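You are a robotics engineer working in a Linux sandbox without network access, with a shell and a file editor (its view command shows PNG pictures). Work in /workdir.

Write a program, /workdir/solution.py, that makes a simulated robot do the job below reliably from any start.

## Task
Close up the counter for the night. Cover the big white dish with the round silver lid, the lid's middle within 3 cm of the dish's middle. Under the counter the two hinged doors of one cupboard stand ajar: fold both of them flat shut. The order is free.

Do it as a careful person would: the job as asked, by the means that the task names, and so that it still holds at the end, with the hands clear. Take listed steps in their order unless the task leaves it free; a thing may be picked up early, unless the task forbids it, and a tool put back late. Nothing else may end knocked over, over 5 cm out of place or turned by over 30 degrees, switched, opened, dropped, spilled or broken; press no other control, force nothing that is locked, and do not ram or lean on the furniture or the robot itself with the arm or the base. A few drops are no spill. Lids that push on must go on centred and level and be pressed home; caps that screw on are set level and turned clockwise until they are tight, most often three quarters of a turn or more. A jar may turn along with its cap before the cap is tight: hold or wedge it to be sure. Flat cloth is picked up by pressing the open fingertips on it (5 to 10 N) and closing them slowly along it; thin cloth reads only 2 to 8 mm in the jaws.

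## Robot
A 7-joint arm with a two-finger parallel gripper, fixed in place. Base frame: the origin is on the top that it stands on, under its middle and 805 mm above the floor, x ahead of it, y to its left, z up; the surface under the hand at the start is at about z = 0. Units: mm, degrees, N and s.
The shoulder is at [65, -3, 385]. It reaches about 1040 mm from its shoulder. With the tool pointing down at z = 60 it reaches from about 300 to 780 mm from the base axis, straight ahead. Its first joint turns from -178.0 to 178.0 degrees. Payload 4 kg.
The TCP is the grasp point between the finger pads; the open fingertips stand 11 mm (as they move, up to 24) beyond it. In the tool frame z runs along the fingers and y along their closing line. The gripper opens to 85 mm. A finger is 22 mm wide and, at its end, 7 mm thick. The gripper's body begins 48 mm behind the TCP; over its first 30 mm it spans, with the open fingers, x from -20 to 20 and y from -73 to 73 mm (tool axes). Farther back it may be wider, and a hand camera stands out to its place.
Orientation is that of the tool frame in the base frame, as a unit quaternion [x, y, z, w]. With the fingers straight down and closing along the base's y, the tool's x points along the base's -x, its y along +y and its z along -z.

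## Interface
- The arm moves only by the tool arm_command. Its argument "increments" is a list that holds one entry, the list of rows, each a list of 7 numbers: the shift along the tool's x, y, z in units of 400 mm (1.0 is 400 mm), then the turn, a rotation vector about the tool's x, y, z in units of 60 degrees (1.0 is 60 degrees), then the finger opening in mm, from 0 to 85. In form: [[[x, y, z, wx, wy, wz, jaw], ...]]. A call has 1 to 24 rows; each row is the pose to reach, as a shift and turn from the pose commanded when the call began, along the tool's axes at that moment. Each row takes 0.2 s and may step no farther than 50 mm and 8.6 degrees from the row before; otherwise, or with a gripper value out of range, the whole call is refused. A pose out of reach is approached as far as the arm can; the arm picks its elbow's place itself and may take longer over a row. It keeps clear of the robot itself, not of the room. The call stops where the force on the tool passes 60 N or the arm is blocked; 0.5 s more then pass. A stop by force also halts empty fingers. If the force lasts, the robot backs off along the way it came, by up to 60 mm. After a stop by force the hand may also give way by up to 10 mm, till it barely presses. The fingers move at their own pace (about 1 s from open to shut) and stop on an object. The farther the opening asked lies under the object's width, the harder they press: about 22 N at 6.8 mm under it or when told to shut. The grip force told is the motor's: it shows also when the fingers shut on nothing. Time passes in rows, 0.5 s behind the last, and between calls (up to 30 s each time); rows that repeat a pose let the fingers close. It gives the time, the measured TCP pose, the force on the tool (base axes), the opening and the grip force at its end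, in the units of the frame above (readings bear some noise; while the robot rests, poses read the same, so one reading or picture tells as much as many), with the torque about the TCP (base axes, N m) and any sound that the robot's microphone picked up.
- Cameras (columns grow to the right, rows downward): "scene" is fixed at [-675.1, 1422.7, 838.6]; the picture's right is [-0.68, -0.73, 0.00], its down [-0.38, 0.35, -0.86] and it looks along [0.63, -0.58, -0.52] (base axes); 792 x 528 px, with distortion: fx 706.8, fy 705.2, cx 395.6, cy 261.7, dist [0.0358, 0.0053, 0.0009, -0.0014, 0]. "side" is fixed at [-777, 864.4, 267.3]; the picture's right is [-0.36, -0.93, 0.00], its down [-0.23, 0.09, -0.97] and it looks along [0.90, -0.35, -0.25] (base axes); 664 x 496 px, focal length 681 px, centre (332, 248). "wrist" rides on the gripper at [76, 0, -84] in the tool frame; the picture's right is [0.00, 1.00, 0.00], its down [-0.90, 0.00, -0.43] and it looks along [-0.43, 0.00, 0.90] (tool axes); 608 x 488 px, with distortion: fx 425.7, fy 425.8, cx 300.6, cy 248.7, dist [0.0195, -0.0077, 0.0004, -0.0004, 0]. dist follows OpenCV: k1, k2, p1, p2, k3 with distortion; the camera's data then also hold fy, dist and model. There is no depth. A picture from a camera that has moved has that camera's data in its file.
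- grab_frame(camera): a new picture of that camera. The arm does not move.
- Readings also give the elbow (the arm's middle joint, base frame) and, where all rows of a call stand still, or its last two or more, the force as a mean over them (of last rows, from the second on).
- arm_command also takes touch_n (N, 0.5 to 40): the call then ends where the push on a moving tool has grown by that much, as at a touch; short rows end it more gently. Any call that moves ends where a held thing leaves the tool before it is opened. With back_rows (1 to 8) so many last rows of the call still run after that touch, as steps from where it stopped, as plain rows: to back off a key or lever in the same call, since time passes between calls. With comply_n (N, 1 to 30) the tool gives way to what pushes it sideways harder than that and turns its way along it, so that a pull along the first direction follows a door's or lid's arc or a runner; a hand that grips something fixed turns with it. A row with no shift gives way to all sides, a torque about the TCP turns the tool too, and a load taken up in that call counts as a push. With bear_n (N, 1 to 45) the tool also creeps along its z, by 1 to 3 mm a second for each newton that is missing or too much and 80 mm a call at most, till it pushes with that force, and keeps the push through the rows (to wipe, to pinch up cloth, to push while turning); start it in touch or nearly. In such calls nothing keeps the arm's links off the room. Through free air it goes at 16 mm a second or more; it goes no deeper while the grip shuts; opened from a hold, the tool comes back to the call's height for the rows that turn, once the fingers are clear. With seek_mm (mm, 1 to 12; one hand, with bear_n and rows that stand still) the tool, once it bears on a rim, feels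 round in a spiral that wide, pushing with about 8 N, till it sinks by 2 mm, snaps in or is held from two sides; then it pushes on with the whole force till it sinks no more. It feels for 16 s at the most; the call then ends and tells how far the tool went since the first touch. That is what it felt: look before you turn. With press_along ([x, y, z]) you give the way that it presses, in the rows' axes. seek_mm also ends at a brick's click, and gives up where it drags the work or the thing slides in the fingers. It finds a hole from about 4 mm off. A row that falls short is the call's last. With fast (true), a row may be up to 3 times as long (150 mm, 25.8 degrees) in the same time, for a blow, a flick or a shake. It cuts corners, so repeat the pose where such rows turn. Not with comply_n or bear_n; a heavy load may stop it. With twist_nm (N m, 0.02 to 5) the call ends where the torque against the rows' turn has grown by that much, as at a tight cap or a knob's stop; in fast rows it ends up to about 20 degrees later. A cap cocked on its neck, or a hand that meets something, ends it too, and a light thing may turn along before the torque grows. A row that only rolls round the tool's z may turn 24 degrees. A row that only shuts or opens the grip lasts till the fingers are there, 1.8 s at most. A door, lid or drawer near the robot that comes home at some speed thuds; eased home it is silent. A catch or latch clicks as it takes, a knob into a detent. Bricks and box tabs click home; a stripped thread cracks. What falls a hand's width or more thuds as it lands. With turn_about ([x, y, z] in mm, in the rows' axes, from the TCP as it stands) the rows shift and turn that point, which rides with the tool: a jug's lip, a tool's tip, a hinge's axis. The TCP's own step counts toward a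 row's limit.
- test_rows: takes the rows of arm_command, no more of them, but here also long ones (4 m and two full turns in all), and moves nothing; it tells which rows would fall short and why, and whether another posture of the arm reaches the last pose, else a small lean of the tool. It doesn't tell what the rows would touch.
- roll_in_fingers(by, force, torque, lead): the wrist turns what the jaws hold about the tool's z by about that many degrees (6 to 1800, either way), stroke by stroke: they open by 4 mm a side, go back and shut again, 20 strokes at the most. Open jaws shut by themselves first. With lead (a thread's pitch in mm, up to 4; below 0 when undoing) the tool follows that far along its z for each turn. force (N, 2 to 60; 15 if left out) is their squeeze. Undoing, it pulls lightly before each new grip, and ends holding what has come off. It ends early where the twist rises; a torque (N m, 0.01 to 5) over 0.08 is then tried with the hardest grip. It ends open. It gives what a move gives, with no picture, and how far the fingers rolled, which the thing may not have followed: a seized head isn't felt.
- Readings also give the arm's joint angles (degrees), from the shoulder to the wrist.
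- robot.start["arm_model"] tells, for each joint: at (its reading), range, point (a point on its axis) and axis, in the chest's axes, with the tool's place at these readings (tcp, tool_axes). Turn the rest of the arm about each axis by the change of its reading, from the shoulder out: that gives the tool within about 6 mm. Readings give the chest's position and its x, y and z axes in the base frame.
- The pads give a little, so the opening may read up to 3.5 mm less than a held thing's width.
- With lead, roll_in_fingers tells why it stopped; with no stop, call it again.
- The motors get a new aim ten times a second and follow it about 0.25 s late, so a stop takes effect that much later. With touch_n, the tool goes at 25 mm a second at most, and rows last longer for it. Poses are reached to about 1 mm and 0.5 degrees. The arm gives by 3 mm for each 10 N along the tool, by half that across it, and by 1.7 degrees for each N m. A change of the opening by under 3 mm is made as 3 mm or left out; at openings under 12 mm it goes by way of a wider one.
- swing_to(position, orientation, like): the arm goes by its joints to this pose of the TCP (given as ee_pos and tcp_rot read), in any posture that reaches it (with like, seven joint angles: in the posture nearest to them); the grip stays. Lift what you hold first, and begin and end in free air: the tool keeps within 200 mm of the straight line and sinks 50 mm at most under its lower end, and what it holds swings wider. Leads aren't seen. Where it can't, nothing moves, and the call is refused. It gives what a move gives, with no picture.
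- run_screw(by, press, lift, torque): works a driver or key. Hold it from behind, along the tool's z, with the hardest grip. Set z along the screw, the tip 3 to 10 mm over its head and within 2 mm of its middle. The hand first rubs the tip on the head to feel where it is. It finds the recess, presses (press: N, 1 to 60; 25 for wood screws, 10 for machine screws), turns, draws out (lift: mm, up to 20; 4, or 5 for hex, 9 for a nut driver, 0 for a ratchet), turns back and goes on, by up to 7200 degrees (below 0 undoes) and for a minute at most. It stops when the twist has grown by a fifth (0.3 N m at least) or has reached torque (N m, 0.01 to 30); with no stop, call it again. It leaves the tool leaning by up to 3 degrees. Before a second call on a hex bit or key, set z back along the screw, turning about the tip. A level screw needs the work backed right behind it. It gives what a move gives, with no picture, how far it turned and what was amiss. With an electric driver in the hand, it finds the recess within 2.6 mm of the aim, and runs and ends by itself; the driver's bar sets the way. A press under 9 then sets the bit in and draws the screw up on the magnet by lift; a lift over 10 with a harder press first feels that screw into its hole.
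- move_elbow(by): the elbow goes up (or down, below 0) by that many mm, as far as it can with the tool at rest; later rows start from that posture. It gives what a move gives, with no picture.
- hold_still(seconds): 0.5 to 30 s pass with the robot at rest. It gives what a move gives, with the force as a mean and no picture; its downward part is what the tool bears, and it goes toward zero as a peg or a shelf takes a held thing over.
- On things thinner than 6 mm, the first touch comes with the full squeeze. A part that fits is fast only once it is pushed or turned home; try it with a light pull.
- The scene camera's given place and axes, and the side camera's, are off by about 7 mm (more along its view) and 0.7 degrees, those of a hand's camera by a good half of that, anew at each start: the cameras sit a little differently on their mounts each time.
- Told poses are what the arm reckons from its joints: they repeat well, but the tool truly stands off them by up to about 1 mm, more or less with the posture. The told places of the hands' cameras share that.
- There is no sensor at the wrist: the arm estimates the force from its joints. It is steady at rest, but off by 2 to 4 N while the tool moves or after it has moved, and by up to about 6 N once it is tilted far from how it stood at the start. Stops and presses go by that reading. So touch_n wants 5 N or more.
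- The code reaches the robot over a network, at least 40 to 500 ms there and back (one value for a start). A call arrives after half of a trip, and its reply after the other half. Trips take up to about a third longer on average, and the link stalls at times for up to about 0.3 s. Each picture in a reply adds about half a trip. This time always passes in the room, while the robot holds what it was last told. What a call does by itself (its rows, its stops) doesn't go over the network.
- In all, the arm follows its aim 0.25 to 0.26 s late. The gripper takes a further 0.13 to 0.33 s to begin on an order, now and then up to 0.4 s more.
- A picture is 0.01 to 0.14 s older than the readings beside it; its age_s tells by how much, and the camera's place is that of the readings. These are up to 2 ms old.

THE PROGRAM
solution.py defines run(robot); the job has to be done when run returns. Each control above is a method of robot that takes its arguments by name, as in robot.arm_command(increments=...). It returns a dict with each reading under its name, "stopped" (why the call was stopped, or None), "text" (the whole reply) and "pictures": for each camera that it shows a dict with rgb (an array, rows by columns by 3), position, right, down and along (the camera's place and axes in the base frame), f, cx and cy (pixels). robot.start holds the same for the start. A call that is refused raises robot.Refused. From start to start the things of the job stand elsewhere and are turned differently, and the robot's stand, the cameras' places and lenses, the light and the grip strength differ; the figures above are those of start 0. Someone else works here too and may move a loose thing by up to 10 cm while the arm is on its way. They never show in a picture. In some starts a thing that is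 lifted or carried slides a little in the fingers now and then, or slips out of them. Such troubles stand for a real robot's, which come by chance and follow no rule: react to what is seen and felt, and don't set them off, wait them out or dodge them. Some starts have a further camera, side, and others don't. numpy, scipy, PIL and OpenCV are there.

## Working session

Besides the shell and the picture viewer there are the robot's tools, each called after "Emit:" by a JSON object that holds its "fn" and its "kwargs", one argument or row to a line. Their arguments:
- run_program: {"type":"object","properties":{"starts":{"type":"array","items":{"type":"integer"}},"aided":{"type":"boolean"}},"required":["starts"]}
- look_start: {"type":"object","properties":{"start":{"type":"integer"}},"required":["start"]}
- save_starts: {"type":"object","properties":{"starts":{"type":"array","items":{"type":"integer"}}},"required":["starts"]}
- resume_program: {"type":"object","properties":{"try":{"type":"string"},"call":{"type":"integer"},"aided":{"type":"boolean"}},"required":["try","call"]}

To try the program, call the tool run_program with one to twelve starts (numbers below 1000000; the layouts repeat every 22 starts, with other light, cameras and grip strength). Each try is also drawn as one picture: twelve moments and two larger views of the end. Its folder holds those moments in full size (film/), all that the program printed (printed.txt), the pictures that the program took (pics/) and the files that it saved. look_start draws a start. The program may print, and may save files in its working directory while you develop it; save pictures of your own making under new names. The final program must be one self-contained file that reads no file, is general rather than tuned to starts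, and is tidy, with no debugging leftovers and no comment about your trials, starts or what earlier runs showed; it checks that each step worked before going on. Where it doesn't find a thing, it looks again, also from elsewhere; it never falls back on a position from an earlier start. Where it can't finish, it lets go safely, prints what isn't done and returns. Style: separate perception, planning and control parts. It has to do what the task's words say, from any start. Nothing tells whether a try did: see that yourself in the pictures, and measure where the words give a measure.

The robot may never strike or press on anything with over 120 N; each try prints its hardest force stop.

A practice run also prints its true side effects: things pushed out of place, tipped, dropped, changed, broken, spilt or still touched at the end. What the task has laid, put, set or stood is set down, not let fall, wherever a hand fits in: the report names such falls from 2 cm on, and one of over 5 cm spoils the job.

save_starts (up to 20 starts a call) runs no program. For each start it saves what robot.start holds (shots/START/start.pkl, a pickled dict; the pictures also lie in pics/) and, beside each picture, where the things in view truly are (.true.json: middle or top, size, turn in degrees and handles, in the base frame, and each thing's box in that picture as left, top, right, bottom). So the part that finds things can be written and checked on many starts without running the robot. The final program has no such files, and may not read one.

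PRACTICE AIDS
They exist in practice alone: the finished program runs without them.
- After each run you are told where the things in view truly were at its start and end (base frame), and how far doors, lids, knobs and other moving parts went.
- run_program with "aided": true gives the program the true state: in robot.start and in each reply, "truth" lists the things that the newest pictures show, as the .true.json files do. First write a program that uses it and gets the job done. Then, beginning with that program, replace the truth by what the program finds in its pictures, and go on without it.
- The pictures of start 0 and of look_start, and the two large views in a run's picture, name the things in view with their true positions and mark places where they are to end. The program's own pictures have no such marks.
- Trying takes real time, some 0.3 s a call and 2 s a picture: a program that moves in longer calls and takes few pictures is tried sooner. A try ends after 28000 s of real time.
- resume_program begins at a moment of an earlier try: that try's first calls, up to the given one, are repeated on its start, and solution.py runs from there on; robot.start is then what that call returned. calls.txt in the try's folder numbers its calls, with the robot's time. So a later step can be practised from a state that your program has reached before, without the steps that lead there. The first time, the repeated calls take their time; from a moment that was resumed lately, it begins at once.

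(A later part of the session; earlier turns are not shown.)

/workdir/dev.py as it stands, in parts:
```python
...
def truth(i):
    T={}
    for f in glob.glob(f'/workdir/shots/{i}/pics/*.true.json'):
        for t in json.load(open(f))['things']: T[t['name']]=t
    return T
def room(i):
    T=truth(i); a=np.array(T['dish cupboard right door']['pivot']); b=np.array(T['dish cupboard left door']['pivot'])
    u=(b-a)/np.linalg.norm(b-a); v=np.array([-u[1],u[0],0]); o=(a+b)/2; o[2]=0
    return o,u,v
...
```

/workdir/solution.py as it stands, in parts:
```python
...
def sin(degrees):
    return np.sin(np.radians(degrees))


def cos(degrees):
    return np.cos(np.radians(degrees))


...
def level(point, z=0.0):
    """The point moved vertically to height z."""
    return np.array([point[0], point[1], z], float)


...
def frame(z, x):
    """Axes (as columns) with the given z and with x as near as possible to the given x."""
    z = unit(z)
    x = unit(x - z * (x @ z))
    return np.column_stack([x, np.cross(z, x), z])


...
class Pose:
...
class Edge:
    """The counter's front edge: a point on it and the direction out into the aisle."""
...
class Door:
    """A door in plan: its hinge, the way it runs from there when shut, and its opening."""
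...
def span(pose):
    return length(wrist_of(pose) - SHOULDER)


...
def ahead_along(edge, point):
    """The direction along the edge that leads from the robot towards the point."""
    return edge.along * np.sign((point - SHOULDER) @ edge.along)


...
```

```bash
cd /workdir && cat src/d_control.py src/z_dev.py
```

```text
# ----------------------------------------------------------------- control

ROWS_PER_CALL = 24
WIDE_OPEN = 85.0
HELD_GAP = (8.0, 22.0)      # the opening with the handle between the pads
PLACED_WITHIN = 15.0        # half of what the task allows


class Trouble(Exception):
    """A step did not go as planned."""


class Arm:
    """The robot's controls in terms of poses in the base frame."""

    def __init__(self, robot):
        self.robot = robot
        self.reading = robot.start
        self.opening = WIDE_OPEN
        self.heard_click = False

    @property
    def pose(self):
        return tool_pose(self.reading)

    @property
    def holds_handle(self):
        return self.opening == 0 and HELD_GAP[0] < self.reading["finger_gap"] < HELD_GAP[1]

    def look(self, camera="wrist"):
        picture = self.robot.grab_frame(camera=camera)["pictures"][camera]
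        return View(camera, picture, self.reading)

    def travel(self, *waypoints, step=30.0, opening=None):
        """Move through free air."""
        if opening is not None:
            self.opening = opening
        goal = waypoints[-1]
        stopped = self._follow(waypoints, step)
        if not stopped and length(goal.position - self.pose.position) > 3:
            stopped = self._follow([goal], step)
        if stopped:
            raise Trouble(f"a move was stopped ({stopped})")
        if length(goal.position - self.pose.position) > 10:
            raise Trouble("a move fell short")

    def feel(self, *waypoints, force, step):
        """Move slowly till the tool meets `force`; tells whether it did."""
        return bool(self._follow(waypoints, step, touch_n=force))

    def set_fingers(self, opening):
        self.opening = opening
        self._send([self.pose] * 4)

    def swing(self, pose):
        """Go to a pose by the joints, ending with the elbow up and the wrist unwound."""
        like = [bearing(pose.position - SHOULDER), 5, 0, 120, 0, 55, wrist_roll(pose)]
        self._call(self.robot.swing_to, position=pose.position.tolist(), like=like,
                   orientation=Rotation.from_matrix(pose.axes).as_quat().tolist())
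        if self.reading["stopped"]:
            raise Trouble(f"a swing was stopped ({self.reading['stopped']})")

    def raise_elbow(self):
        self._call(self.robot.move_elbow, by=300)

    def _follow(self, waypoints, step, **options):
        poses = interpolate(self.pose, waypoints, step, turn=6.0)
        while poses:
            batch, poses = poses[:ROWS_PER_CALL], poses[ROWS_PER_CALL:]
            self._send(batch, **options)
            if self.reading["stopped"]:
                return self.reading["stopped"]
            if poses and length(batch[-1].position - self.pose.position) > 8:
                poses = interpolate(self.pose, poses, step + 1, turn=6.5)
            if "out of reach" in self.reading["text"]:
                break
        return None

    def _send(self, poses, **options):
        rows = []
        for pose in poses:
            local = relative(pose, self.pose)
            spin = Rotation.from_matrix(local.axes).as_rotvec(degrees=True)
            rows.append([*(local.position / 400).tolist(), *(spin / 60).tolist(), float(self.opening)])
        self._call(self.robot.arm_command, increments=[rows], **options)

    def _call(self, control, **arguments):
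        try:
            self.reading = control(**arguments)
        except self.robot.Refused as refusal:
            raise Trouble(f"a move was refused ({refusal})") from refusal
        self.heard_click |= "click" in str(self.reading.get("heard", ""))


class Job:
    """The steps of the task, each checked and tried again where it did not work."""

    def __init__(self, robot):
        self.arm = Arm(robot)
        self.edge = None
        self.dish = None
        self.lid_hints = []

    # Getting one's bearings

    def survey(self):
        """Find dish and counter roughly, and bring the hand to the counter's edge."""
        arm = self.arm
        arm.travel(tucked(arm.pose.position, arm.pose.position[2], arm.pose.axes))
        for view in self._overviews():
            dish, dish_score = spot_dish(view)
            edge, edge_score = spot_edge(view, dish) if dish_score > 0.55 else (None, 0.0)
            if edge_score > 0.55:
                break
        else:
            raise Trouble("the dish and the counter's edge were not found")
        self.dish, self.edge = dish, edge
        arm.swing(tucked(edge.nearest(dish), 280.0, frame(-UP, edge.out)))

    def _overviews(self):
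        """Wide views: of the fixed cameras, then again and from the hand as the arm turns."""
        arm = self.arm
        start = arm.robot.start
        fixed = [camera for camera in start["pictures"] if camera != "wrist"]
        for camera in sorted(fixed):
            yield View(camera, start["pictures"][camera], start)
        ahead = bearing(arm.pose.position - SHOULDER)
        for turn in (0, 35, -35):
            outwards = heading(ahead + turn)
            arm.swing(tucked(SHOULDER + outwards, 380.0, frame(0.6 * outwards - UP, outwards)))
            for camera in sorted(fixed) + ["wrist"]:
                yield arm.look(camera)

    def withdraw(self):
        """Let go of whatever is held, on something, and raise the hand clear."""
        arm = self.arm
        if arm.holds_handle:
            self._lower_till_borne(HANDLE_HEIGHT - 12)
            arm.set_fingers(45.0)
        if self.edge is not None and arm.pose.position[2] < 0:
            arm.travel(arm.pose.shifted(max(0, 110 - self.edge.beyond(arm.pose.position)) * self.edge.out))
        elif arm.pose.position[2] < 150:
            if arm.opening == 0:
                arm.set_fingers(30.0)
            arm.travel(backed_off(arm.pose, 60), step=15)
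        if arm.pose.position[2] < 170:
            arm.travel(Pose(level(arm.pose.position, 180.0), arm.pose.axes))

    def attempt(self, step, times):
        """Repeat a step till it reports that its part of the task is done."""
        for _ in range(times):
            try:
                if step():
                    return True
            except Trouble as trouble:
                print(f"{step.__name__}: {trouble}")
                try:
                    self.withdraw()
                except Trouble as second:
                    print(f"withdrawing: {second}")
        return False

    # The doors

    def shut_doors(self):
        doors = self._find_doors()
        for _ in range(3):
            for door in sorted(doors, key=lambda door: length(door.hinge - SHOULDER)):
                self._push_shut(door)
            doors = self._doors_seen_above(doors[0].shut_end)
            if not doors:
                return True
        return False

    def _doors_seen_above(self, point):
        self.arm.travel(plan_edge_look(point, self.edge), opening=WIDE_OPEN)
        view = self.arm.look()
        self.edge = measure_edge(view, self.dish, self.edge, 40.0) or self.edge
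        return find_doors(view, self.edge)

    def _find_doors(self):
        """Look down past the counter's edge, at one place after another within reach."""
        ahead = ahead_along(self.edge, self.dish)
        for distance in (540.0, 330.0, 750.0):
            self.arm.travel(plan_edge_look(SHOULDER + distance * ahead, self.edge), opening=WIDE_OPEN)
            view = self.arm.look()
            edge = measure_edge(view, self.dish, self.edge, 140.0)
            if edge is None:
                continue
            self.edge = edge
            doors = find_doors(view, edge) or self._doors_seen_above(view.position)
            if doors:
                doors = self._doors_seen_above(np.mean([door.shut_end for door in doors], axis=0))
            if doors:
                return doors if len(doors) == 2 else [doors[0], twin_of(doors[0])]
        raise Trouble("no door was seen ajar")

    def _push_shut(self, door):
        """Swing a door to with the shut fingers and press it till its catch has clicked."""
        arm, edge = self.arm, self.edge
        front, *swing = plan_push(door, edge)
        arm.travel(front.shifted(170 * UP), front.shifted(75 * UP), opening=0.0)
        if arm.feel(front, force=15, step=8):
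            raise Trouble("the hand met something in front of the door")
        arm.heard_click = False
        arm.feel(*swing, force=20, step=6)
        for force in (12, 26, 40):
            arm.feel(arm.pose.shifted(-(40 + force) * edge.out), force=force, step=2)
            if arm.heard_click:
                break
        stand_off = edge.beyond(arm.pose.place(SHUT_FINGERTIP)) + OVERHANG
        print(f"door pushed to {stand_off:.0f} mm from flush, click heard: {arm.heard_click}")
        arm.travel(swing[-1].shifted(15 * edge.out), front, front.shifted(170 * UP))

    # The lid

    def cover_dish(self):
        """One round: look, and move the lid if it is not yet on the dish."""
        view = self._find_dish()
        lid = measure_lid(view, self.dish)
        if lid is not None and self.set_down:
            offset = length(lid_middle(lid) - self.dish)
            print(f"lid's middle is {offset:.0f} mm from the dish's, tilted by {lid_tilt(lid):.0f} degrees")
            if offset < PLACED_WITHIN and lid_tilt(lid) < 6:
                return True
        if lid is not None:
            self.lid_hints = [lid_middle(lid)]
        dish_in_scene = self._dish_in_scene(self.dish, 200.0)
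        self.set_down = False
        lid, hold = self._take_lid()
        self._put_lid(lid, hold, dish_in_scene)
        self.set_down = True
        return False

    def _find_dish(self):
        for place in self._dish_places():
            for _ in range(3):
                self.arm.travel(plan_look(place, self.edge), opening=WIDE_OPEN)
                view = self.arm.look()
                rough, score = spot_dish(view, place, 250.0)
                dish = measure_dish(view, rough)
                if dish is not None and length(dish - place) < 50:
                    self.dish = dish
                    return view
                if score < 0.3:
                    break
                place = rough
        raise Trouble("the dish was not found")

    def _dish_places(self):
        yield self.dish
        dish, score = spot_dish(self.arm.look("scene"))
        if score > 0.4:
            yield dish
        yield from self._counter_places()

    def _counter_places(self):
        """Places from which to search the counter within reach."""
        ahead = ahead_along(self.edge, self.dish)
        for distance in (750.0, 550.0, 350.0):
            yield self.edge.nearest(SHOULDER) + distance * ahead - 200 * self.edge.out

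    def _dish_in_scene(self, near, within):
        """The dish as the fixed camera places it: good for telling changes, not places."""
        dish, score = spot_dish(self.arm.look("scene"), near, within)
        return dish if score > 0.5 else None

    def _find_lid(self):
        """The lid's pose as the hand camera sees it, and as it must rest."""
        for place in self._lid_places():
            for _ in range(3):
                self.arm.travel(plan_look(place, self.edge), opening=WIDE_OPEN)
                view = self.arm.look()
                lid = measure_lid(view, place)
                if lid is None:
                    break
                centred = length(lid_middle(lid) - place) < 60
                place = lid_middle(lid)
                if centred:
                    self.lid_hints = [place]
                    lid = facing_hand(lid, self.edge)
                    return lid, settle(lid, self.dish, view.position)
        raise Trouble("the lid was not found")

    def _lid_places(self):
        yield from self.lid_hints
        lid, score = spot_lid(self.arm.look("scene"))
        if score > 0.5 and length(level(lid - SHOULDER)) > TUCK_RADIUS and self.edge.beyond(lid) < 0:
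            yield lid
        yield from self._counter_places()

    def _take_lid(self):
        """Grip the handle, checking on the way down that it is still there."""
        arm = self.arm
        seen, lid = self._find_lid()
        grasp, opening = plan_grasp(lid)
        arm.travel(backed_off(grasp, 110), opening=opening)
        for distance in (45, 0):
            goal = backed_off(grasp, distance)
            arm.feel(goal, force=9, step=8)
            if length(goal.position - arm.pose.position) > 8:
                raise Trouble("the fingers met something on the way to the handle")
            shift = handle_shift(arm.look(), seen)
            if shift is None or abs(shift[0]) > 14 or abs(shift[1]) > 10:
                raise Trouble("the handle is no longer where it was seen")
        arm.set_fingers(0.0)
        if not arm.holds_handle:
            raise Trouble("the fingers did not close on the handle")
        self.seen_in_hand = relative(seen.shifted(shift[0] * seen.axes[:, 0]), arm.pose)
        return lid, relative(arm.pose, lid)

    def _put_lid(self, lid, hold, dish_in_scene):
        """Carry the held lid, low and level, over the dish and set it down."""
        arm, dish = self.arm, self.dish
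        yaw = bearing(lid.axes[:, 0])
        self._carry(holding_at(lid.position, CARRY_HEIGHT, yaw, hold), step=8)
        yaw = placing_yaw(dish, yaw, hold, self.edge)
        for _ in range(3):
            self._carry(holding_at(dish, CARRY_HEIGHT, yaw, hold), step=16)
            now = self._dish_in_scene(dish_in_scene, 130.0) if dish_in_scene is not None else None
            if now is None or length(now - dish_in_scene) < 25:
                break
            dish, dish_in_scene = dish + now - dish_in_scene, now
            self.dish = dish
        tool = arm.pose
        in_hand = Pose(tool.place(self.seen_in_hand.position), tool.axes @ self.seen_in_hand.axes)
        slid = handle_shift(arm.look(), in_hand)
        if slid is not None and abs(slid[0]) > 5:
            self._carry(tool.shifted(-slid[0] * heading(yaw)), step=8)
        self.lid_hints = [dish]
        self._lower_till_borne(holding_at(dish, LID_SEAT - 10, yaw, hold).position[2])
        if not arm.holds_handle:
            raise Trouble("the lid slipped out of the fingers")
        arm.set_fingers(45.0)
        self.withdraw()

    def _carry(self, goal, step):
        try:
            self.arm.travel(goal, step=step)
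        finally:
            self.lid_hints = [level(self.arm.pose.position)]
        if not self.arm.holds_handle:
            raise Trouble("the lid slipped out of the fingers")

    def _lower_till_borne(self, lowest):
        """Go down till the held lid rests; a touch counts once the tool sinks no further."""
        arm = self.arm
        for _ in range(4):
            before = arm.pose.position[2]
            touched = arm.feel(Pose(level(arm.pose.position, lowest), arm.pose.axes), force=7, step=2.5)
            height = arm.pose.position[2]
            if not touched or not arm.holds_handle or height < lowest + 14 or before - height < 2.5:
                return


def run(robot):
    job = Job(robot)
    job.set_down = False
    try:
        job.survey()
    except Trouble as trouble:
        print(f"Not done: the doors are not shut and the dish is not covered; {trouble}.")
        return
    doors_shut = job.attempt(job.shut_doors, times=2)
    dish_covered = job.attempt(job.cover_dish, times=9)
    print("The doors are shut." if doors_shut else "Not done: the doors are not both shut.")
    print("The dish is covered." if dish_covered else "Not done: the lid is not centred on the dish.")


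_LOG=open('log.txt','w')
_oc=Arm._call
def _lc(self,control,**a):
    try: _oc(self,control,**a)
    finally:
        l=self.reading
        print(getattr(control,'__name__','?')[:5],a.get('touch_n',''),l['time'],np.round(l['ee_pos']).astype(int).tolist(),'F',np.round(l['force']).astype(int).tolist(),'gap',l['finger_gap'],'q',np.round(l['joint angles']).astype(int).tolist(),'el',np.round(l['elbow']).astype(int).tolist(),(l['stopped'] or '')[:70],l.get('heard',''),'OOR' if 'out of reach' in l['text'] else '',file=_LOG,flush=True)
Arm._call=_lc
_ol=Arm.look; _n=[0]
def _ll(self,camera='wrist'):
    import pickle
    v=_ol(self,camera); pickle.dump(dict(pic=v.picture,last={k:x for k,x in self.reading.items() if k!='pictures'}),open(f'v_{_n[0]:02d}_{camera}.pkl','wb')); print('look',_n[0],camera,file=_LOG); _n[0]+=1; return v
Arm.look=_ll
def _wrap(name,fmt):
    f=globals()[name]
    def g(*a,**k):
        r=f(*a,**k); print('   ',name,None if r is None else fmt(r),file=_LOG,flush=True); return r
    globals()[name]=g
_r=lambda x:np.round(x,1).tolist()
_wrap('spot_dish',lambda r:(_r(r[0]),round(r[1],2))); _wrap('spot_lid',lambda r:(_r(r[0]),round(r[1],2)))
_wrap('measure_dish',_r); _wrap('handle_shift',_r); _wrap('measure_lid',lambda l:(_r(l.position),round(lid_tilt(l),1),round(bearing(l.axes[:,0]))))
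_wrap('measure_edge',lambda e:(round(float(e.point@e.out),1),round(bearing(e.out),1))); _wrap('find_doors',lambda ds:[(_r(d.shut_end),d.width,d.angle) for d in ds])
```

```bash
cd /workdir && cat src/b_perception.py
```

```text
# -------------------------------------------------------------- perception

class View:
    """A calibrated picture that is sampled at points in space.

    Colour is kept as log brightness ("light") and log red over blue ("warmth"), whose
    differences do not depend on exposure or colour cast. The robot itself is masked out.
    """

    def __init__(self, camera, picture, reading):
        self.picture = picture
        self.position = np.asarray(picture["position"], float)
        rgb = cv2.GaussianBlur(np.asarray(picture["rgb"], np.float32), (0, 0), 0.9) + 10.0
        light = np.log(rgb.mean(axis=2))
        warmth = cv2.GaussianBlur(np.log(rgb[..., 0] / rgb[..., 2]), (0, 0), 1.0)
        free = np.full(light.shape, 255, np.uint8)
        (self._mask_fingers if camera == "wrist" else self._mask_arm)(free, reading)
        self.layers = np.dstack([light, warmth, free / np.float32(255)])

    def project(self, points):
        """Pixel coordinates of the points, and their depths."""
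        cam = self.picture
        rays = np.asarray(points, float) - self.position
        depth = rays @ np.asarray(cam["along"])
        x = np.clip(rays @ np.asarray(cam["right"]) / np.maximum(depth, 1.0), -2, 2)
        y = np.clip(rays @ np.asarray(cam["down"]) / np.maximum(depth, 1.0), -2, 2)
        k1, k2, p1, p2, k3 = cam.get("dist", np.zeros(5))
        r2 = np.minimum(x * x + y * y, 1.5)
        gain = 1 + r2 * (k1 + r2 * (k2 + r2 * k3))
        u = x * gain + 2 * p1 * x * y + p2 * (r2 + 2 * x * x)
        v = y * gain + 2 * p2 * x * y + p1 * (r2 + 2 * y * y)
        pixels = np.stack([cam["cx"] + cam["f"] * u, cam["cy"] + cam.get("fy", cam["f"]) * v], -1)
        return pixels, depth

    def sample(self, points):
        """Light, warmth and visibility at an array of points."""
        pixels, depth = self.project(points)
        count = depth.size
        grid = np.zeros((-(-count // 1024) * 1024, 2), np.float32)
        grid[:count] = pixels.reshape(-1, 2)
        values = cv2.remap(self.layers, grid.reshape(-1, 1024, 2), None, cv2.INTER_LINEAR)
        values = values.reshape(-1, 3)[:count].reshape(depth.shape + (3,))
        return values[..., 0], values[..., 1], (values[..., 2] > 0.999) & (depth > 20)

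    def step(self, inner, outer):
        """Change of light and of warmth from inner to outer points, and where both show."""
        light_in, warmth_in, seen_in = self.sample(inner)
        light_out, warmth_out, seen_out = self.sample(outer)
        return light_out - light_in, warmth_out - warmth_in, seen_in & seen_out

    def _mask_fingers(self, free, reading):
        tool, gap = tool_pose(reading), reading["finger_gap"]
        inner, tip = gap / 2 - 4, 28 - 12 * (gap / 85) ** 2
        profile = ((inner, tip), (inner + 18, tip), (inner, -50), (inner + 50, -50))
        for side in (-1, 1):
            corners = [(x, side * y, z) for x in (-15, 15) for y, z in profile]
            outline = cv2.convexHull(self.project(tool.place(corners))[0].astype(np.int32))
            cv2.fillConvexPoly(free, outline, 0)

    def _mask_arm(self, free, reading):
        tool = tool_pose(reading)
        joints = [level(SHOULDER, 60), SHOULDER, reading["elbow"], wrist_of(tool), tool.position]
        for start, end in zip(joints, joints[1:]):
            for pixel, depth in zip(*self.project(np.linspace(start, end, 15))):
                if depth > 100:
                    radius = int(60 * self.picture["f"] / depth)
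                    cv2.circle(free, tuple(int(c) for c in pixel), radius, 0, -1)


def plan_grid(middle, half_size, cell):
    """A square grid of points round `middle` at its height, indexed [x, y]."""
    steps = np.arange(-half_size, half_size + cell / 2, cell)
    x, y = np.meshgrid(steps, steps, indexing="ij")
    return middle + np.stack([x, y, np.zeros_like(x)], -1)


def support(evidence, seen, least_share, axis=-1):
    """Mean evidence over the visible samples, discounted where too few are visible."""
    least = least_share * seen.shape[axis]
    return (evidence * seen).sum(axis) / np.maximum(seen.sum(axis), least)


def dish_rim_evidence(light_step, warmth_step):
    """The white dish is brighter than whatever lies round it."""
    return np.clip(-light_step / 0.2, -1, 1)


def lid_rim_evidence(light_step, warmth_step):
    """The metal lid is less warm in colour than the wood round it."""
    return np.clip(warmth_step / 0.1, -1, 1)


def floor_evidence(light_step, warmth_step):
    """The floor is brighter and cooler than a door."""
    return np.clip(light_step / 0.35 - warmth_step / 0.25, 0, 1)


def find_disc(view, middle, half_size, radius, evidence, margin=12.0, cell=5.0):
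    """Best centre and score of a level disc at the height of `middle`, near `middle`."""
    border = int(np.ceil((radius + margin) / cell)) + 1
    grid = plan_grid(middle, half_size + border * cell, cell)
    layers = view.sample(grid)
    size = len(grid) - 2 * border

    def ring_part(offset):
        i, j = border + np.rint(offset[:2] / cell).astype(int)
        return [layer[i:i + size, j:j + size] for layer in layers]

    directions = heading(np.arange(0, 360, 6))
    total, count = np.zeros((2, size, size), np.float32)
    for direction in directions:
        inner = ring_part(direction * (radius - margin))
        outer = ring_part(direction * (radius + margin))
        seen = inner[2] & outer[2]
        total += seen * evidence(outer[0] - inner[0], outer[1] - inner[1])
        count += seen
    score = gaussian_filter(total / np.maximum(count, 0.75 * len(directions)), 1.0)
    i, j = np.unravel_index(np.argmax(score), score.shape)
    return grid[i + border, j + border], float(score[i, j])


def spot_dish(view, near=(0, 0), within=1000.0):
    """Rough centre of the dish on the counter, with its score."""
    centre, score = find_disc(view, level(near, DISH_HEIGHT), within, DISH_RADIUS,
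                              dish_rim_evidence)
    return level(centre), score


def spot_lid(view, near=(0, 0), within=1100.0):
    """Rough centre of the lid where it lies on the counter, with its score."""
    centre, score = find_disc(view, level(near, 3.0), within, LID_RADIUS, lid_rim_evidence)
    return level(centre), score


def wood_colour(view, dish):
    """Median light and warmth of the counter round the dish."""
    ring = dish + heading(np.arange(0, 360, 3))[:, None] * np.arange(215, 290, 10)[:, None]
    light, warmth, seen = view.sample(ring)
    if not seen.any():
        return None
    return np.median(light[seen]), np.median(warmth[seen])


def find_edge(view, dish, anchor, angles, offsets, half_length, margin):
    """The straight line with counter on one side and something darker or cooler on the other.

    Lines are tried whose outward normals lie at `angles`, at `offsets` from `anchor`.
    Returns the best edge and its score.
    """
    best = None, 0.0
    wood = wood_colour(view, dish)
    if wood is None:
        return best
    stations = np.linspace(-half_length, half_length, 90)[:, None]
    for angle in angles:
        out = heading(angle)
        lines = anchor + offsets[:, None, None] * out + stations * np.cross(out, UP)
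        light, warmth, seen = view.sample(lines - margin * out)
        light_out, warmth_out, seen_out = view.sample(lines + margin * out + DOOR_TOP * UP)
        wooden = (np.abs(light - wood[0]) < 0.45) & (np.abs(warmth - wood[1]) < 0.1)
        contrast = np.maximum((light - light_out) / 0.5, (warmth - warmth_out) / 0.15)
        scores = support(wooden * np.clip(contrast, 0, 1), seen & seen_out, 0.6)
        scores = gaussian_filter(scores, 1.0)
        k = int(np.argmax(scores))
        if scores[k] > best[1]:
            best = Edge(anchor + offsets[k] * out, out), float(scores[k])
    return best


def spot_edge(view, dish):
    """The counter's front edge, roughly: it passes near the dish, with the robot behind it."""
    angles = [a for a in np.arange(0, 360, 1.5) if dish @ heading(a) > -150]
    return find_edge(view, dish, dish, angles, np.arange(90.0, 330.0, 5.0), 600.0, 10.0)


def measure_edge(view, dish, rough, within):
    """The counter's front edge, seen from right above it; None if it does not show."""
    anchor = rough.nearest(view.position)
    angles = bearing(rough.out) + np.arange(-8, 8.1, 0.5)
    edge, score = find_edge(view, dish, anchor, angles, np.arange(-within, within, 1.0), 280.0, 3.0)
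    return edge if score > 0.45 else None


def find_door(view, edge, run):
    """The door whose top runs out from under the counter along `run`, dark against the floor."""
    hinges = (edge.nearest(view.position) - OVERHANG * edge.out + DOOR_TOP * UP
              + np.arange(-750.0, 0.0, 5.0)[:, None] * run)
    stations = np.arange(0.0, 650.0, 5.0)
    best, best_length = None, 100.0
    for angle in np.arange(4.0, 60.0, 0.5):
        normal = cos(angle) * edge.out - sin(angle) * run
        tops = hinges[:, None] + stations[:, None] * (cos(angle) * run + sin(angle) * edge.out)
        light, warmth, seen = view.step(tops - 2 * normal, tops + 2 * normal)
        wide_light, wide_warmth, wide_seen = view.step(tops - 8 * normal, tops + 8 * normal)
        far_light, far_warmth, far_seen = view.step(tops + 8 * normal, tops + 26 * normal)
        outline = (floor_evidence(light, warmth) * floor_evidence(wide_light, wide_warmth)
                   * (1 - far_seen * floor_evidence(far_light, far_warmth) ** 2))
        counted = seen & wide_seen & (stations * sin(angle) > OVERHANG + 8)
        votes = np.where(counted, 1.4 * outline - 0.4, 0.0)
        traced = 5.0 * np.cumsum(votes, axis=1)
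        traced[:, stations < 250] = 0
        k, end = np.unravel_index(np.argmax(traced), traced.shape)
        if traced[k, end] > best_length and counted[k, end:end + 4].all():
            best = Door(level(hinges[k]), run, float(stations[end]), float(angle))
            best_length = traced[k, end]
    return best


def find_doors(view, edge):
    """The doors that stand ajar, as seen from above the counter's edge."""
    doors = [find_door(view, edge, side * edge.along) for side in (1, -1)]
    return [door for door in doors if door is not None]


def measure_dish(view, near, within=150.0):
    """Centre of the dish from an ellipse through its rim; None if too little of it shows."""
    centre, score = find_disc(view, level(near, DISH_HEIGHT), within, DISH_RADIUS,
                              dish_rim_evidence, margin=10.0, cell=3.0)
    if score < 0.45:
        return None
    angles = np.arange(0.0, 360.0, 3.0)
    radii = np.arange(DISH_RADIUS - 16, DISH_RADIUS + 16, 0.5)
    spokes = heading(angles)[:, None]
    rim = centre + spokes * radii[:, None]
    light, _, seen = view.step(rim - 2 * spokes, rim + 2 * spokes)
    good = seen.all(axis=1) & (light.min(axis=1) < -0.1)
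    if good.mean() < 0.5:
        return None
    found, angles = radii[np.argmin(light, axis=1)][good], angles[good]
    terms = np.column_stack([cos(angles), sin(angles), cos(2 * angles), sin(2 * angles),
                             np.ones(len(angles))])
    fit = least_squares(lambda c: terms @ c - found, [0, 0, 0, 0, DISH_RADIUS],
                        loss="cauchy", f_scale=1.5)
    if np.mean(np.abs(fit.fun) < 3) < 0.6:
        return None
    return level(centre) + level(fit.x)


# The lid's frame has its origin in the middle of the handle's bar, x along the bar and z up.
RIM_OUTWARD = heading(np.arange(0, 360, 6))
RIM_POINTS = LID_RADIUS * RIM_OUTWARD - HANDLE_HEIGHT * UP
BAR_POINTS = np.linspace(-48, 48, 13)[:, None] * heading(0)
LEG_POINTS = np.array([(side * HANDLE_HALF_SPAN, 0, z - HANDLE_HEIGHT)
                       for side in (-1, 1) for z in np.linspace(HANDLE_FOOT + 6, 46, 3)])


def darkness(view, points, across, offset=HANDLE_RADIUS + 5):
    """How much darker a tube is than both its sides (0 to 1), and where that shows."""
    samples = [view.sample(points + shift * across) for shift in (-offset, offset, -4.0, 4.0)]
    left, right, near_left, near_right = (sample[0] for sample in samples)
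    contrast = np.minimum(left, right) - (near_left + near_right) / 2
    return np.clip(contrast / 0.5, 0, 1), np.all([sample[2] for sample in samples], axis=0)


def across_sight(view, points, direction):
    """Unit vectors square to a tube's direction and to the line of sight."""
    across = np.cross(points - view.position, direction)
    return across / np.linalg.norm(across, axis=-1, keepdims=True)


def find_bars(view, near, within, count=3):
    """Places and directions of dark, level bars of the handle's size near a point."""
    cell = 2.5
    grid = plan_grid(level(near, HANDLE_HEIGHT + 12), within, cell)
    yaws = np.arange(0.0, 180.0, 7.5)
    half = int(55 / cell)
    scores = []
    for yaw in yaws:
        dark, seen = darkness(view, grid, heading(yaw + 90), offset=15.0)
        line = np.zeros((2 * half + 1,) * 2, np.float32)
        i, j = (half + np.rint(np.linspace(-half, half, 61)[:, None] * heading(yaw)[:2])).T
        line[i.astype(int), j.astype(int)] = 1
        scores.append(cv2.filter2D((dark * seen).astype(np.float32), -1, line / line.sum(),
                                   borderType=cv2.BORDER_CONSTANT))
    scores = np.array(scores)
    best = gaussian_filter(scores.max(axis=0), 1.0)
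    peaks = np.argwhere((best == maximum_filter(best, 25)) & (best > 0.25))
    peaks = sorted(peaks, key=lambda peak: -best[tuple(peak)])[:count]
    return [(grid[i, j], yaws[np.argmax(scores[:, i, j])]) for i, j in peaks]


def guess_lids(view, bar, yaw, count=6):
    """The lid poses, level or leaning, whose rims fit best with the handle at a seen bar."""
    sight = bar - view.position
    slants = np.arange(-16.0, 17.0, 4.0)
    tilts = [rotation((a, b, 0)) @ rotation(yaw * UP)
             for a in slants for b in slants if np.hypot(a, b) < 18.5]
    spots = [bar + sight * (z - bar[2]) / sight[2] + shift * heading(yaw)
             for z in HANDLE_HEIGHT + np.arange(-9, 55, 9) for shift in np.arange(-21, 22, 7)]
    positions, axes = np.repeat(spots, len(tilts), axis=0), np.tile(tilts, (len(spots), 1, 1))
    rim = positions[:, None] + np.einsum("nij,kj->nki", axes, RIM_POINTS)
    outward = np.einsum("nij,kj->nki", axes, RIM_OUTWARD)
    light, warmth, seen = view.step(rim - 5 * outward, rim + 5 * outward)
    contrast = np.clip(np.abs(light) / 0.4 + np.maximum(warmth, 0) / 0.15, 0, 1)
    scores = support(contrast, seen, 0.6) * (rim[..., 2].min(axis=1) > -20)
    return [Pose(positions[k], axes[k]) for k in np.argsort(-scores)[:count]]


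def match_lid_outline(view, lid, search):
    """Points of the lid's model, where each is seen, and the outline's normal there."""
    shifts = np.linspace(-search, search, 41)[:, None]

    def strongest(local, trials, tangents, response, seen):
        good = seen.all(axis=1) & (response.max(axis=1) > 0.25)
        choice = np.argmax(response - 0.1 * np.abs(shifts.T) / search, axis=1)
        found = trials[np.arange(len(local)), choice]
        return local[good], found[good], across_sight(view, found, tangents)[good]

    outward = (RIM_OUTWARD @ lid.axes.T)[:, None]
    trials = lid.place(RIM_POINTS)[:, None] + shifts * outward
    light, warmth, seen = view.step(trials - 1.5 * outward, trials + 1.5 * outward)
    parts = [strongest(RIM_POINTS, trials, np.cross(lid.axes[:, 2], outward[:, 0]),
                       np.hypot(light / 0.3, np.maximum(warmth, 0) / 0.12), seen)]
    for local, tangent in ((BAR_POINTS, lid.axes[:, 0]), (LEG_POINTS, lid.axes[:, 2])):
        across = across_sight(view, lid.place(local), tangent)[:, None]
        trials = lid.place(local)[:, None] + shifts * across
        core, flank = (HANDLE_RADIUS - 2.5) * across, (HANDLE_RADIUS + 2.5) * across
        left, _, seen_left = view.step(trials - core, trials - flank)
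        right, _, seen_right = view.step(trials + core, trials + flank)
        response = np.sqrt(np.maximum(left, 0) * np.maximum(right, 0))
        parts.append(strongest(local, trials, tangent, response, seen_left & seen_right))
    return [np.vstack(column) for column in zip(*parts)]


def fit_lid(view, lid):
    """Refine a lid pose on the outlines of its rim and handle; also the share that fits."""
    for search in (12.0, 8.0, 5.0, 4.0):
        model, found, normals = match_lid_outline(view, lid, search)
        if len(model) < 20:
            return lid, 0.0

        def moved(change):
            return Pose(lid.position + change[:3], rotation(change[3:]) @ lid.axes)

        def misfit(change):
            gaps = ((moved(change).place(model) - found) * normals).sum(axis=1)
            return np.append(gaps, 0.05 * change)

        fit = least_squares(misfit, np.zeros(6), loss="cauchy", f_scale=search / 4)
        lid = moved(fit.x)
    possible = len(RIM_POINTS) + len(BAR_POINTS) + len(LEG_POINTS)
    return lid, float(np.sum(np.abs(fit.fun[:-6]) < 1.5) / possible)


def measure_lid(view, near, within=250.0):
    """Pose of the lid from a close view; None if it is not found."""
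    best, best_share = None, 0.5
    for bar, yaw in find_bars(view, near, within):
        for guess in guess_lids(view, bar, yaw):
            lid, share = fit_lid(view, guess)
            points = lid.place(BAR_POINTS)
            handle = support(*darkness(view, points, across_sight(view, points, lid.axes[:, 0])), 0.7)
            if share > best_share and handle > 0.35:
                best, best_share = lid, share
    return best


def handle_shift(view, lid):
    """How far the handle lies from the given pose, along and across its bar.

    This is for views from very near, which show only the handle's +x end.
    None if the handle is not about there.
    """
    across = across_sight(view, lid.place((35, 0, 0)), lid.axes[:, 0])
    shifts = np.arange(-18.0, 18.5, 0.5)
    stretch = lid.place(np.linspace(24, 44, 9)[:, None] * heading(0))
    dark, seen = darkness(view, stretch + shifts[:, None, None] * across, across, offset=11.0)
    scores = gaussian_filter(support(dark, seen, 0.5), 4.0)
    if scores.max() < 0.3:
        return None
    sideways = shifts[np.argmax(scores)]

    stations = np.arange(30.0, 100.0, 0.5)
    axis = lid.place(stations[:, None] * heading(0)) + sideways * across
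    light, _, seen = view.step(axis - 3 * lid.axes[:, 0], axis + 3 * lid.axes[:, 0])
    rise = gaussian_filter(light * seen, 2.0)
    if rise.max() < 0.35:
        return None
    return stations[np.argmax(rise)] - (HANDLE_HALF_SPAN + HANDLE_RADIUS), sideways


def lid_middle(lid):
    return level(lid.place(-HANDLE_HEIGHT / 2 * UP))


def lid_tilt(lid):
    return float(np.degrees(np.arccos(np.clip(lid.axes[2, 2], -1, 1))))


def settle(lid, dish, camera):
    """The lid slid along the line of sight till it rests on the counter or in the dish.

    Range is the least certain part of a single view, and what the lid lies on fixes it.
    """
    if lid_tilt(lid) < 4:
        lid = Pose(lid.position, frame(UP, lid.axes[:, 0]))
        in_dish = length(lid_middle(lid) - dish) < DISH_RADIUS
        rise = (LID_SEAT if in_dish else 0.0) + HANDLE_HEIGHT - lid.position[2]
    else:
        lowest = min(lid.place(RIM_POINTS), key=lambda point: point[2])
        from_centre = length(level(lowest) - dish)
        ground = np.interp(from_centre, (0, LID_RADIUS, DISH_RADIUS),
                           (DISH_FLOOR, LID_SEAT, DISH_HEIGHT), right=0.0)
        rise = ground - lowest[2]
    sight = lid.position - camera
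    return lid.shifted(sight * np.clip(rise, -18, 18) / sight[2])
```

```bash
cd /workdir && ls runs | tail -20; cat runs/008_start2*/log.txt 2>/dev/null | head -60; ls runs/008_start2/ runs/008_start20 | head -60; cat dev.py
```

```text
003_start12
004_start0
004_start1
004_start10
004_start12
004_start14
004_start24
004_start3
004_start4
008_start12
008_start2
008_start20
008_start3
008_start30
008_start32
call  2.1 [10, 285, 302] F [1, 2, 0] gap 85.2 q [85, 6, -16, 122, 2, 52, 78] el [70, 42, 803]   
    spot_dish ([370.0, 320.0, 0.0], 0.98)
call  4.2 [162, 271, 280] F [0, 1, -1] gap 85.2 q [67, 8, -2, 124, 0, 48, 65] el [88, 52, 801]   
call  6.8 [335, 488, 299] F [1, 0, -1] gap 85.2 q [49, 38, -5, 76, -13, 66, 87] el [230, 191, 719]   
look 0 wrist
    measure_edge (162.6, 135.0)
    find_doors [([412.1, 615.3, 0.0], 410.0, 14.5), ([415.6, 618.8, 0.0], 385.0, 16.0)]
call  11.5 [430, 586, 300] F [3, 1, 1] gap 85.2 q [50, 58, -4, 34, -11, 84, 84] el [293, 269, 609]   
look 1 wrist
    measure_edge (162.6, 135.0)
    find_doors [([414.8, 617.9, 0.0], 400.0, 15.0), ([418.3, 621.5, 0.0], 400.0, 15.0)]
call  17.9 [226, 621, 18] F [0, 0, 2] gap 0.0 q [95, 70, 20, 68, 7, 39, 43] el [31, 396, 524]   
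call 15 21.6 [227, 620, -60] F [0, 1, 0] gap 0.0 q [95, 79, 20, 64, 7, 36, 40] el [32, 413, 461]   
call 20 25.9 [306, 574, -69] F [0, 2, 2] gap 0.0 q [96, 96, 30, 38, 13, 68, 42] el [25, 416, 335]  click 
call 12 30.2 [322, 558, -69] F [-1, 2, 1] gap 0.0 q [96, 94, 30, 45, 14, 62, 41] el [23, 418, 353] stopped in row 18: the force on the tool changed by as much as was ask  
call  33.4 [226, 621, 110] F [0, 1, 0] gap 0.0 q [95, 62, 19, 69, 9, 48, 46] el [34, 370, 584]   
call  35.4 [226, 622, 110] F [0, 0, 0] gap 30.0 q [95, 62, 19, 68, 9, 48, 46] el [34, 370, 583]   
call  36.8 [202, 620, 164] F [0, 0, 0] gap 30.0 q [98, 56, 20, 69, 8, 53, 46] el [18, 349, 616]   
call  37.8 [202, 620, 180] F [0, 0, 2] gap 30.0 q [98, 55, 20, 68, 8, 55, 46] el [19, 345, 623]   
call  40.0 [333, 490, 300] F [1, 1, 0] gap 85.2 q [52, 37, -1, 76, -16, 66, 89] el [221, 197, 720]   
look 2 wrist
    measure_edge (162.6, 135.0)
    find_doors [([451.6, 654.8, 0.0], 250.0, 25.5), ([416.3, 619.4, 0.0], 395.0, 15.5)]
call  44.6 [436, 592, 296] F [1, 1, 1] gap 85.2 q [51, 56, 0, 40, -14, 78, 87] el [282, 267, 622]   
look 3 wrist
    measure_edge (162.6, 135.0)
    find_doors [([419.2, 622.3, 0.0], 400.0, 15.0)]
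call  50.7 [266, 611, 12] F [0, 1, 2] gap 0.0 q [97, 77, 26, 58, 8, 51, 44] el [19, 409, 475]   
call 15 54.3 [264, 609, -62] F [-1, 1, 1] gap 0.0 q [96, 86, 25, 52, 8, 50, 41] el [25, 418, 414]   
call 20 57.5 [310, 579, -69] F [0, 1, -1] gap 0.0 q [95, 98, 30, 34, 13, 70, 42] el [32, 416, 327]   
call 12 61.7 [326, 563, -69] F [-1, 1, 0] gap 0.0 q [96, 95, 32, 43, 12, 63, 42] el [26, 417, 344] stopped in row 18: the force on the tool changed by as much as was ask  
call 26 65.4 [326, 562, -69] F [-1, 2, 1] gap 0.0 q [96, 93, 31, 48, 13, 58, 42] el [22, 418, 360] stopped in row 15: the force on the tool changed by as much as was ask  
call 40 71.2 [326, 561, -67] F [-1, 2, 1] gap 0.0 q [97, 89, 30, 57, 14, 48, 42] el [18, 419, 390] stopped in row 24: the force on the tool changed by as much as was ask  
call  74.3 [264, 609, 107] F [0, 1, 0] gap 0.0 q [97, 68, 27, 61, 8, 57, 49] el [15, 388, 542]   
call  76.3 [264, 609, 106] F [0, 1, 0] gap 30.0 q [97, 68, 27, 61, 8, 57, 49] el [15, 388, 542]   
call  77.7 [233, 614, 158] F [0, 2, 1] gap 30.0 q [100, 64, 27, 60, 9, 63, 48] el [1, 373, 570]   
call  78.5 [232, 614, 180] F [0, 2, 0] gap 30.0 q [100, 62, 26, 59, 10, 65, 49] el [3, 367, 582]   
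call  81.1 [318, 371, 328] F [1, 2, 0] gap 85.2 q [66, 23, 17, 92, -8, 65, 87] el [133, 152, 770]   
look 4 wrist
    spot_dish ([355.0, 325.0, 0.0], 0.97)
    measure_dish [357.1, 323.9, 0.0]
    measure_lid None
look 5 scene
    spot_dish ([372.1, 318.9, 0.0], 0.98)
look 6 scene
    spot_lid ([640.0, 580.0, 0.0], 0.93)
call  84.9 [533, 571, 316] F [2, 0, 1] gap 85.2 q [56, 55, 17, 38, -13, 72, 89] el [257, 284, 625]   
look 7 wrist
    measure_lid ([619.7, 581.7, 69.8], 0.7, 136)
call  88.0 [598, 553, 168] F [1, 1, 2] gap 48.0 q [51, 63, 14, 50, -16, 48, 98] el [301, 288, 576]   
call 9 91.2 [611, 570, 104] F [2, 0, 0] gap 48.0 q [50, 71, 13, 42, -16, 48, 97] el [322, 301, 518]   
look 8 wrist
    handle_shift [-1.5, -3.0]
call 9 93.8 [624, 580, 64] F [0, 1, 1] gap 48.0 q [49, 78, 13, 34, -16, 49, 96] el [335, 307, 470]   
look 9 wrist
    handle_shift [-1.0, -4.0]
call  96.1 [624, 580, 64] F [3, 0, 1] gap 13.6 q [49, 78, 13, 34, -16, 49, 96] el [335, 307, 470]   
call  98.3 [624, 580, 127] F [2, 1, -2] gap 13.6 q [49, 73, 13, 34, -15, 54, 95] el [329, 300, 507]   
call  103.7 [358, 324, 126] F [2, 2, -1] gap 13.6 q [46, 37, -2, 128, -17, -5, 105] el [240, 179, 720]   
look 10 scene
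runs/008_start2/:
calls.txt
film
film.png
log.txt
pics
printed.txt
solution.py
v_00_wrist.pkl
v_01_wrist.pkl
v_02_wrist.pkl
v_03_wrist.pkl
v_04_wrist.pkl
v_05_scene.pkl
v_06_scene.pkl
v_07_wrist.pkl
v_08_wrist.pkl
v_09_wrist.pkl
v_10_scene.pkl
v_11_wrist.pkl
v_12_wrist.pkl

runs/008_start20:
calls.txt
film
film.png
log.txt
pics
printed.txt
solution.py
v_00_wrist.pkl
v_01_wrist.pkl
v_02_wrist.pkl
v_03_wrist.pkl
v_04_wrist.pkl
v_05_scene.pkl
v_06_scene.pkl
v_07_wrist.pkl
v_08_wrist.pkl
v_09_wrist.pkl
v_10_wrist.pkl
v_11_scene.pkl
v_12_wrist.pkl
v_13_wrist.pkl
import pickle, json, glob, numpy as np, cv2
def load(i): return pickle.load(open(f'/workdir/shots/{i}/start.pkl','rb'))
def truth(i):
    T={}
    for f in glob.glob(f'/workdir/shots/{i}/pics/*.true.json'):
        for t in json.load(open(f))['things']: T[t['name']]=t
    return T
def room(i):
    T=truth(i); a=np.array(T['dish cupboard right door']['pivot']); b=np.array(T['dish cupboard left door']['pivot'])
    u=(b-a)/np.linalg.norm(b-a); v=np.array([-u[1],u[0],0]); o=(a+b)/2; o[2]=0
    return o,u,v
def proj(c,P):
    d=np.asarray(P,float)-c['position']; z=d@c['along']; x=d@c['right']/z; y=d@c['down']/z
    k1,k2,p1,p2,k3=c.get('dist',np.zeros(5)); r2=x*x+y*y; g=1+k1*r2+k2*r2**2+k3*r2**3
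    return np.stack([c['cx']+c['f']*(x*g+2*p1*x*y+p2*(r2+2*x*x)), c['cy']+c.get('fy',c['f'])*(y*g+p1*(r2+2*y*y)+2*p2*x*y)],-1)
def ray(c,px):
    x=(px[0]-c['cx'])/c['f']; y=(px[1]-c['cy'])/c.get('fy',c['f'])
    d=c['along']+x*c['right']+y*c['down']; return d/np.linalg.norm(d)
def ortho(c,o,a,b,ra,rb,res=2):
    A,B=np.meshgrid(np.arange(*ra,res),np.arange(*rb,res))
    P=o+A[...,None]*a+B[...,None]*b
    m=proj(c,P).astype(np.float32)
    return cv2.remap(c['rgb'],m[...,0],m[...,1],cv2.INTER_LINEAR)
def mont(ims, cols, w=None):
    if w: ims=[cv2.resize(im,(w,int(w*ims[0].shape[0]/ims[0].shape[1])),interpolation=cv2.INTER_AREA) for im in ims]
    ims=list(ims)
    while len(ims)%cols: ims.append(np.zeros_like(ims[0]))
    return np.vstack([np.hstack(ims[i:i+cols]) for i in range(0,len(ims),cols)])
```

```bash
cd /workdir && cat > t_push.py <<'EOF'
import numpy as np, importlib, sys
import solution as S
from dev import *
for i in range(22):
    o,u,v=room(i)
    T=truth(i)
    a=np.array(T['dish cupboard right door']['pivot']); b=np.array(T['dish cupboard left door']['pivot'])
    edge=S.Edge(o+19*v,v)
    row=[]
    for h,run in ((a,u),(b,-u)):
        d=S.Door(S.level(h),run,400.,15.)
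        radius=d.width-S.PUSH_INSET; ahead=S.ahead_along(edge,d.shut_end)
        def pose(stand_off,lean):
            tip=(S.level(d.hinge,S.PUSH_HEIGHT)+stand_off*edge.out+np.sqrt(radius**2-stand_off**2)*d.run)
            slant=np.interp(stand_off,(25,115),(45,15))
            z=S.sin(lean)*ahead-S.cos(lean)*(S.sin(slant)*edge.out+S.cos(slant)*S.UP)
            axes=S.frame(z,S.cos(slant)*edge.out-S.sin(slant)*S.UP)
            return S.Pose(tip-axes@S.SHUT_FINGERTIP,axes)
        start=np.clip(radius*S.sin(d.angle)+40,80,.97*radius)
        row.append({l:[int(S.span(pose(x,l))) for x in (start,22)] for l in (10,30,46,54,62)})
    print(i,np.round((o-S.SHOULDER)@u),np.round((o-S.SHOULDER)@v),row[1])
EOF
python3 t_push.py; grep -h "call" runs/004_start0/log.txt | head -30
```

```text
0 687.0 185.0 {10: [861, 885], 30: [771, 792], 46: [720, 730], 54: [705, 706], 62: [697, 689]}
1 620.0 143.0 {10: [783, 809], 30: [694, 718], 46: [646, 659], 54: [633, 637], 62: [627, 622]}
2 687.0 185.0 {10: [861, 885], 30: [771, 792], 46: [720, 730], 54: [705, 706], 62: [697, 689]}
3 620.0 193.0 {10: [807, 835], 30: [721, 745], 46: [673, 686], 54: [659, 663], 62: [654, 647]}
4 570.0 143.0 {10: [740, 769], 30: [654, 680], 46: [608, 624], 54: [596, 603], 62: [593, 590]}
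5 570.0 143.0 {10: [740, 769], 30: [654, 680], 46: [608, 624], 54: [596, 603], 62: [593, 590]}
6 620.0 143.0 {10: [783, 809], 30: [694, 718], 46: [646, 659], 54: [633, 637], 62: [627, 622]}
7 570.0 143.0 {10: [740, 769], 30: [654, 680], 46: [608, 624], 54: [596, 603], 62: [593, 590]}
8 620.0 143.0 {10: [783, 809], 30: [694, 718], 46: [646, 659], 54: [633, 637], 62: [627, 622]}
9 570.0 143.0 {10: [740, 769], 30: [654, 680], 46: [608, 624], 54: [596, 603], 62: [593, 590]}
10 537.0 100.0 {10: [692, 721], 30: [606, 633], 46: [561, 579], 54: [551, 561], 62: [550, 550]}
11 570.0 143.0 {10: [740, 769], 30: [654, 680], 46: [608, 624], 54: [596, 603], 62: [593, 590]}
12 670.0 143.0 {10: [827, 850], 30: [736, 756], 46: [685, 696], 54: [671, 673], 62: [664, 657]}
13 620.0 143.0 {10: [783, 809], 30: [694, 718], 46: [646, 659], 54: [633, 637], 62: [627, 622]}
14 587.0 101.0 {10: [736, 762], 30: [647, 671], 46: [600, 615], 54: [588, 595], 62: [584, 582]}
15 570.0 143.0 {10: [740, 769], 30: [654, 680], 46: [608, 624], 54: [596, 603], 62: [593, 590]}
16 570.0 143.0 {10: [740, 769], 30: [654, 680], 46: [608, 624], 54: [596, 603], 62: [593, 590]}
17 570.0 143.0 {10: [740, 769], 30: [654, 680], 46: [608, 624], 54: [596, 603], 62: [593, 590]}
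18 570.0 143.0 {10: [740, 769], 30: [654, 680], 46: [608, 624], 54: [596, 603], 62: [593, 590]}
19 620.0 143.0 {10: [783, 809], 30: [694, 718], 46: [646, 659], 54: [633, 637], 62: [627, 622]}
20 570.0 143.0 {10: [740, 769], 30: [654, 680], 46: [608, 624], 54: [596, 603], 62: [593, 590]}
21 587.0 101.0 {10: [736, 762], 30: [647, 671], 46: [600, 615], 54: [588, 595], 62: [584, 582]}
```

```bash
cd /workdir && ls runs/004_start0; sed -n 1,200p runs/004_start0/solution.py | grep -n -i -A32 "def push_door\|def door" | head -90; head -50 runs/004_start0/printed.txt
```

```text
calls.txt
film
film.png
log.txt
pics
printed.txt
solution.py
v_00_dish.pkl
v_01_doors.pkl
v_02_front.pkl
v_03_shut.pkl
v_04_front.pkl
v_05_shut.pkl
v_06_doors2.pkl
v_07_lidA.pkl
v_08_lidB.pkl
v_09_pre.pkl
v_10_grip.pkl
v_11_lift.pkl
v_12_liftscene.pkl
v_13_carry.pkl
v_14_carryscene.pkl
v_15_check.pkl
```

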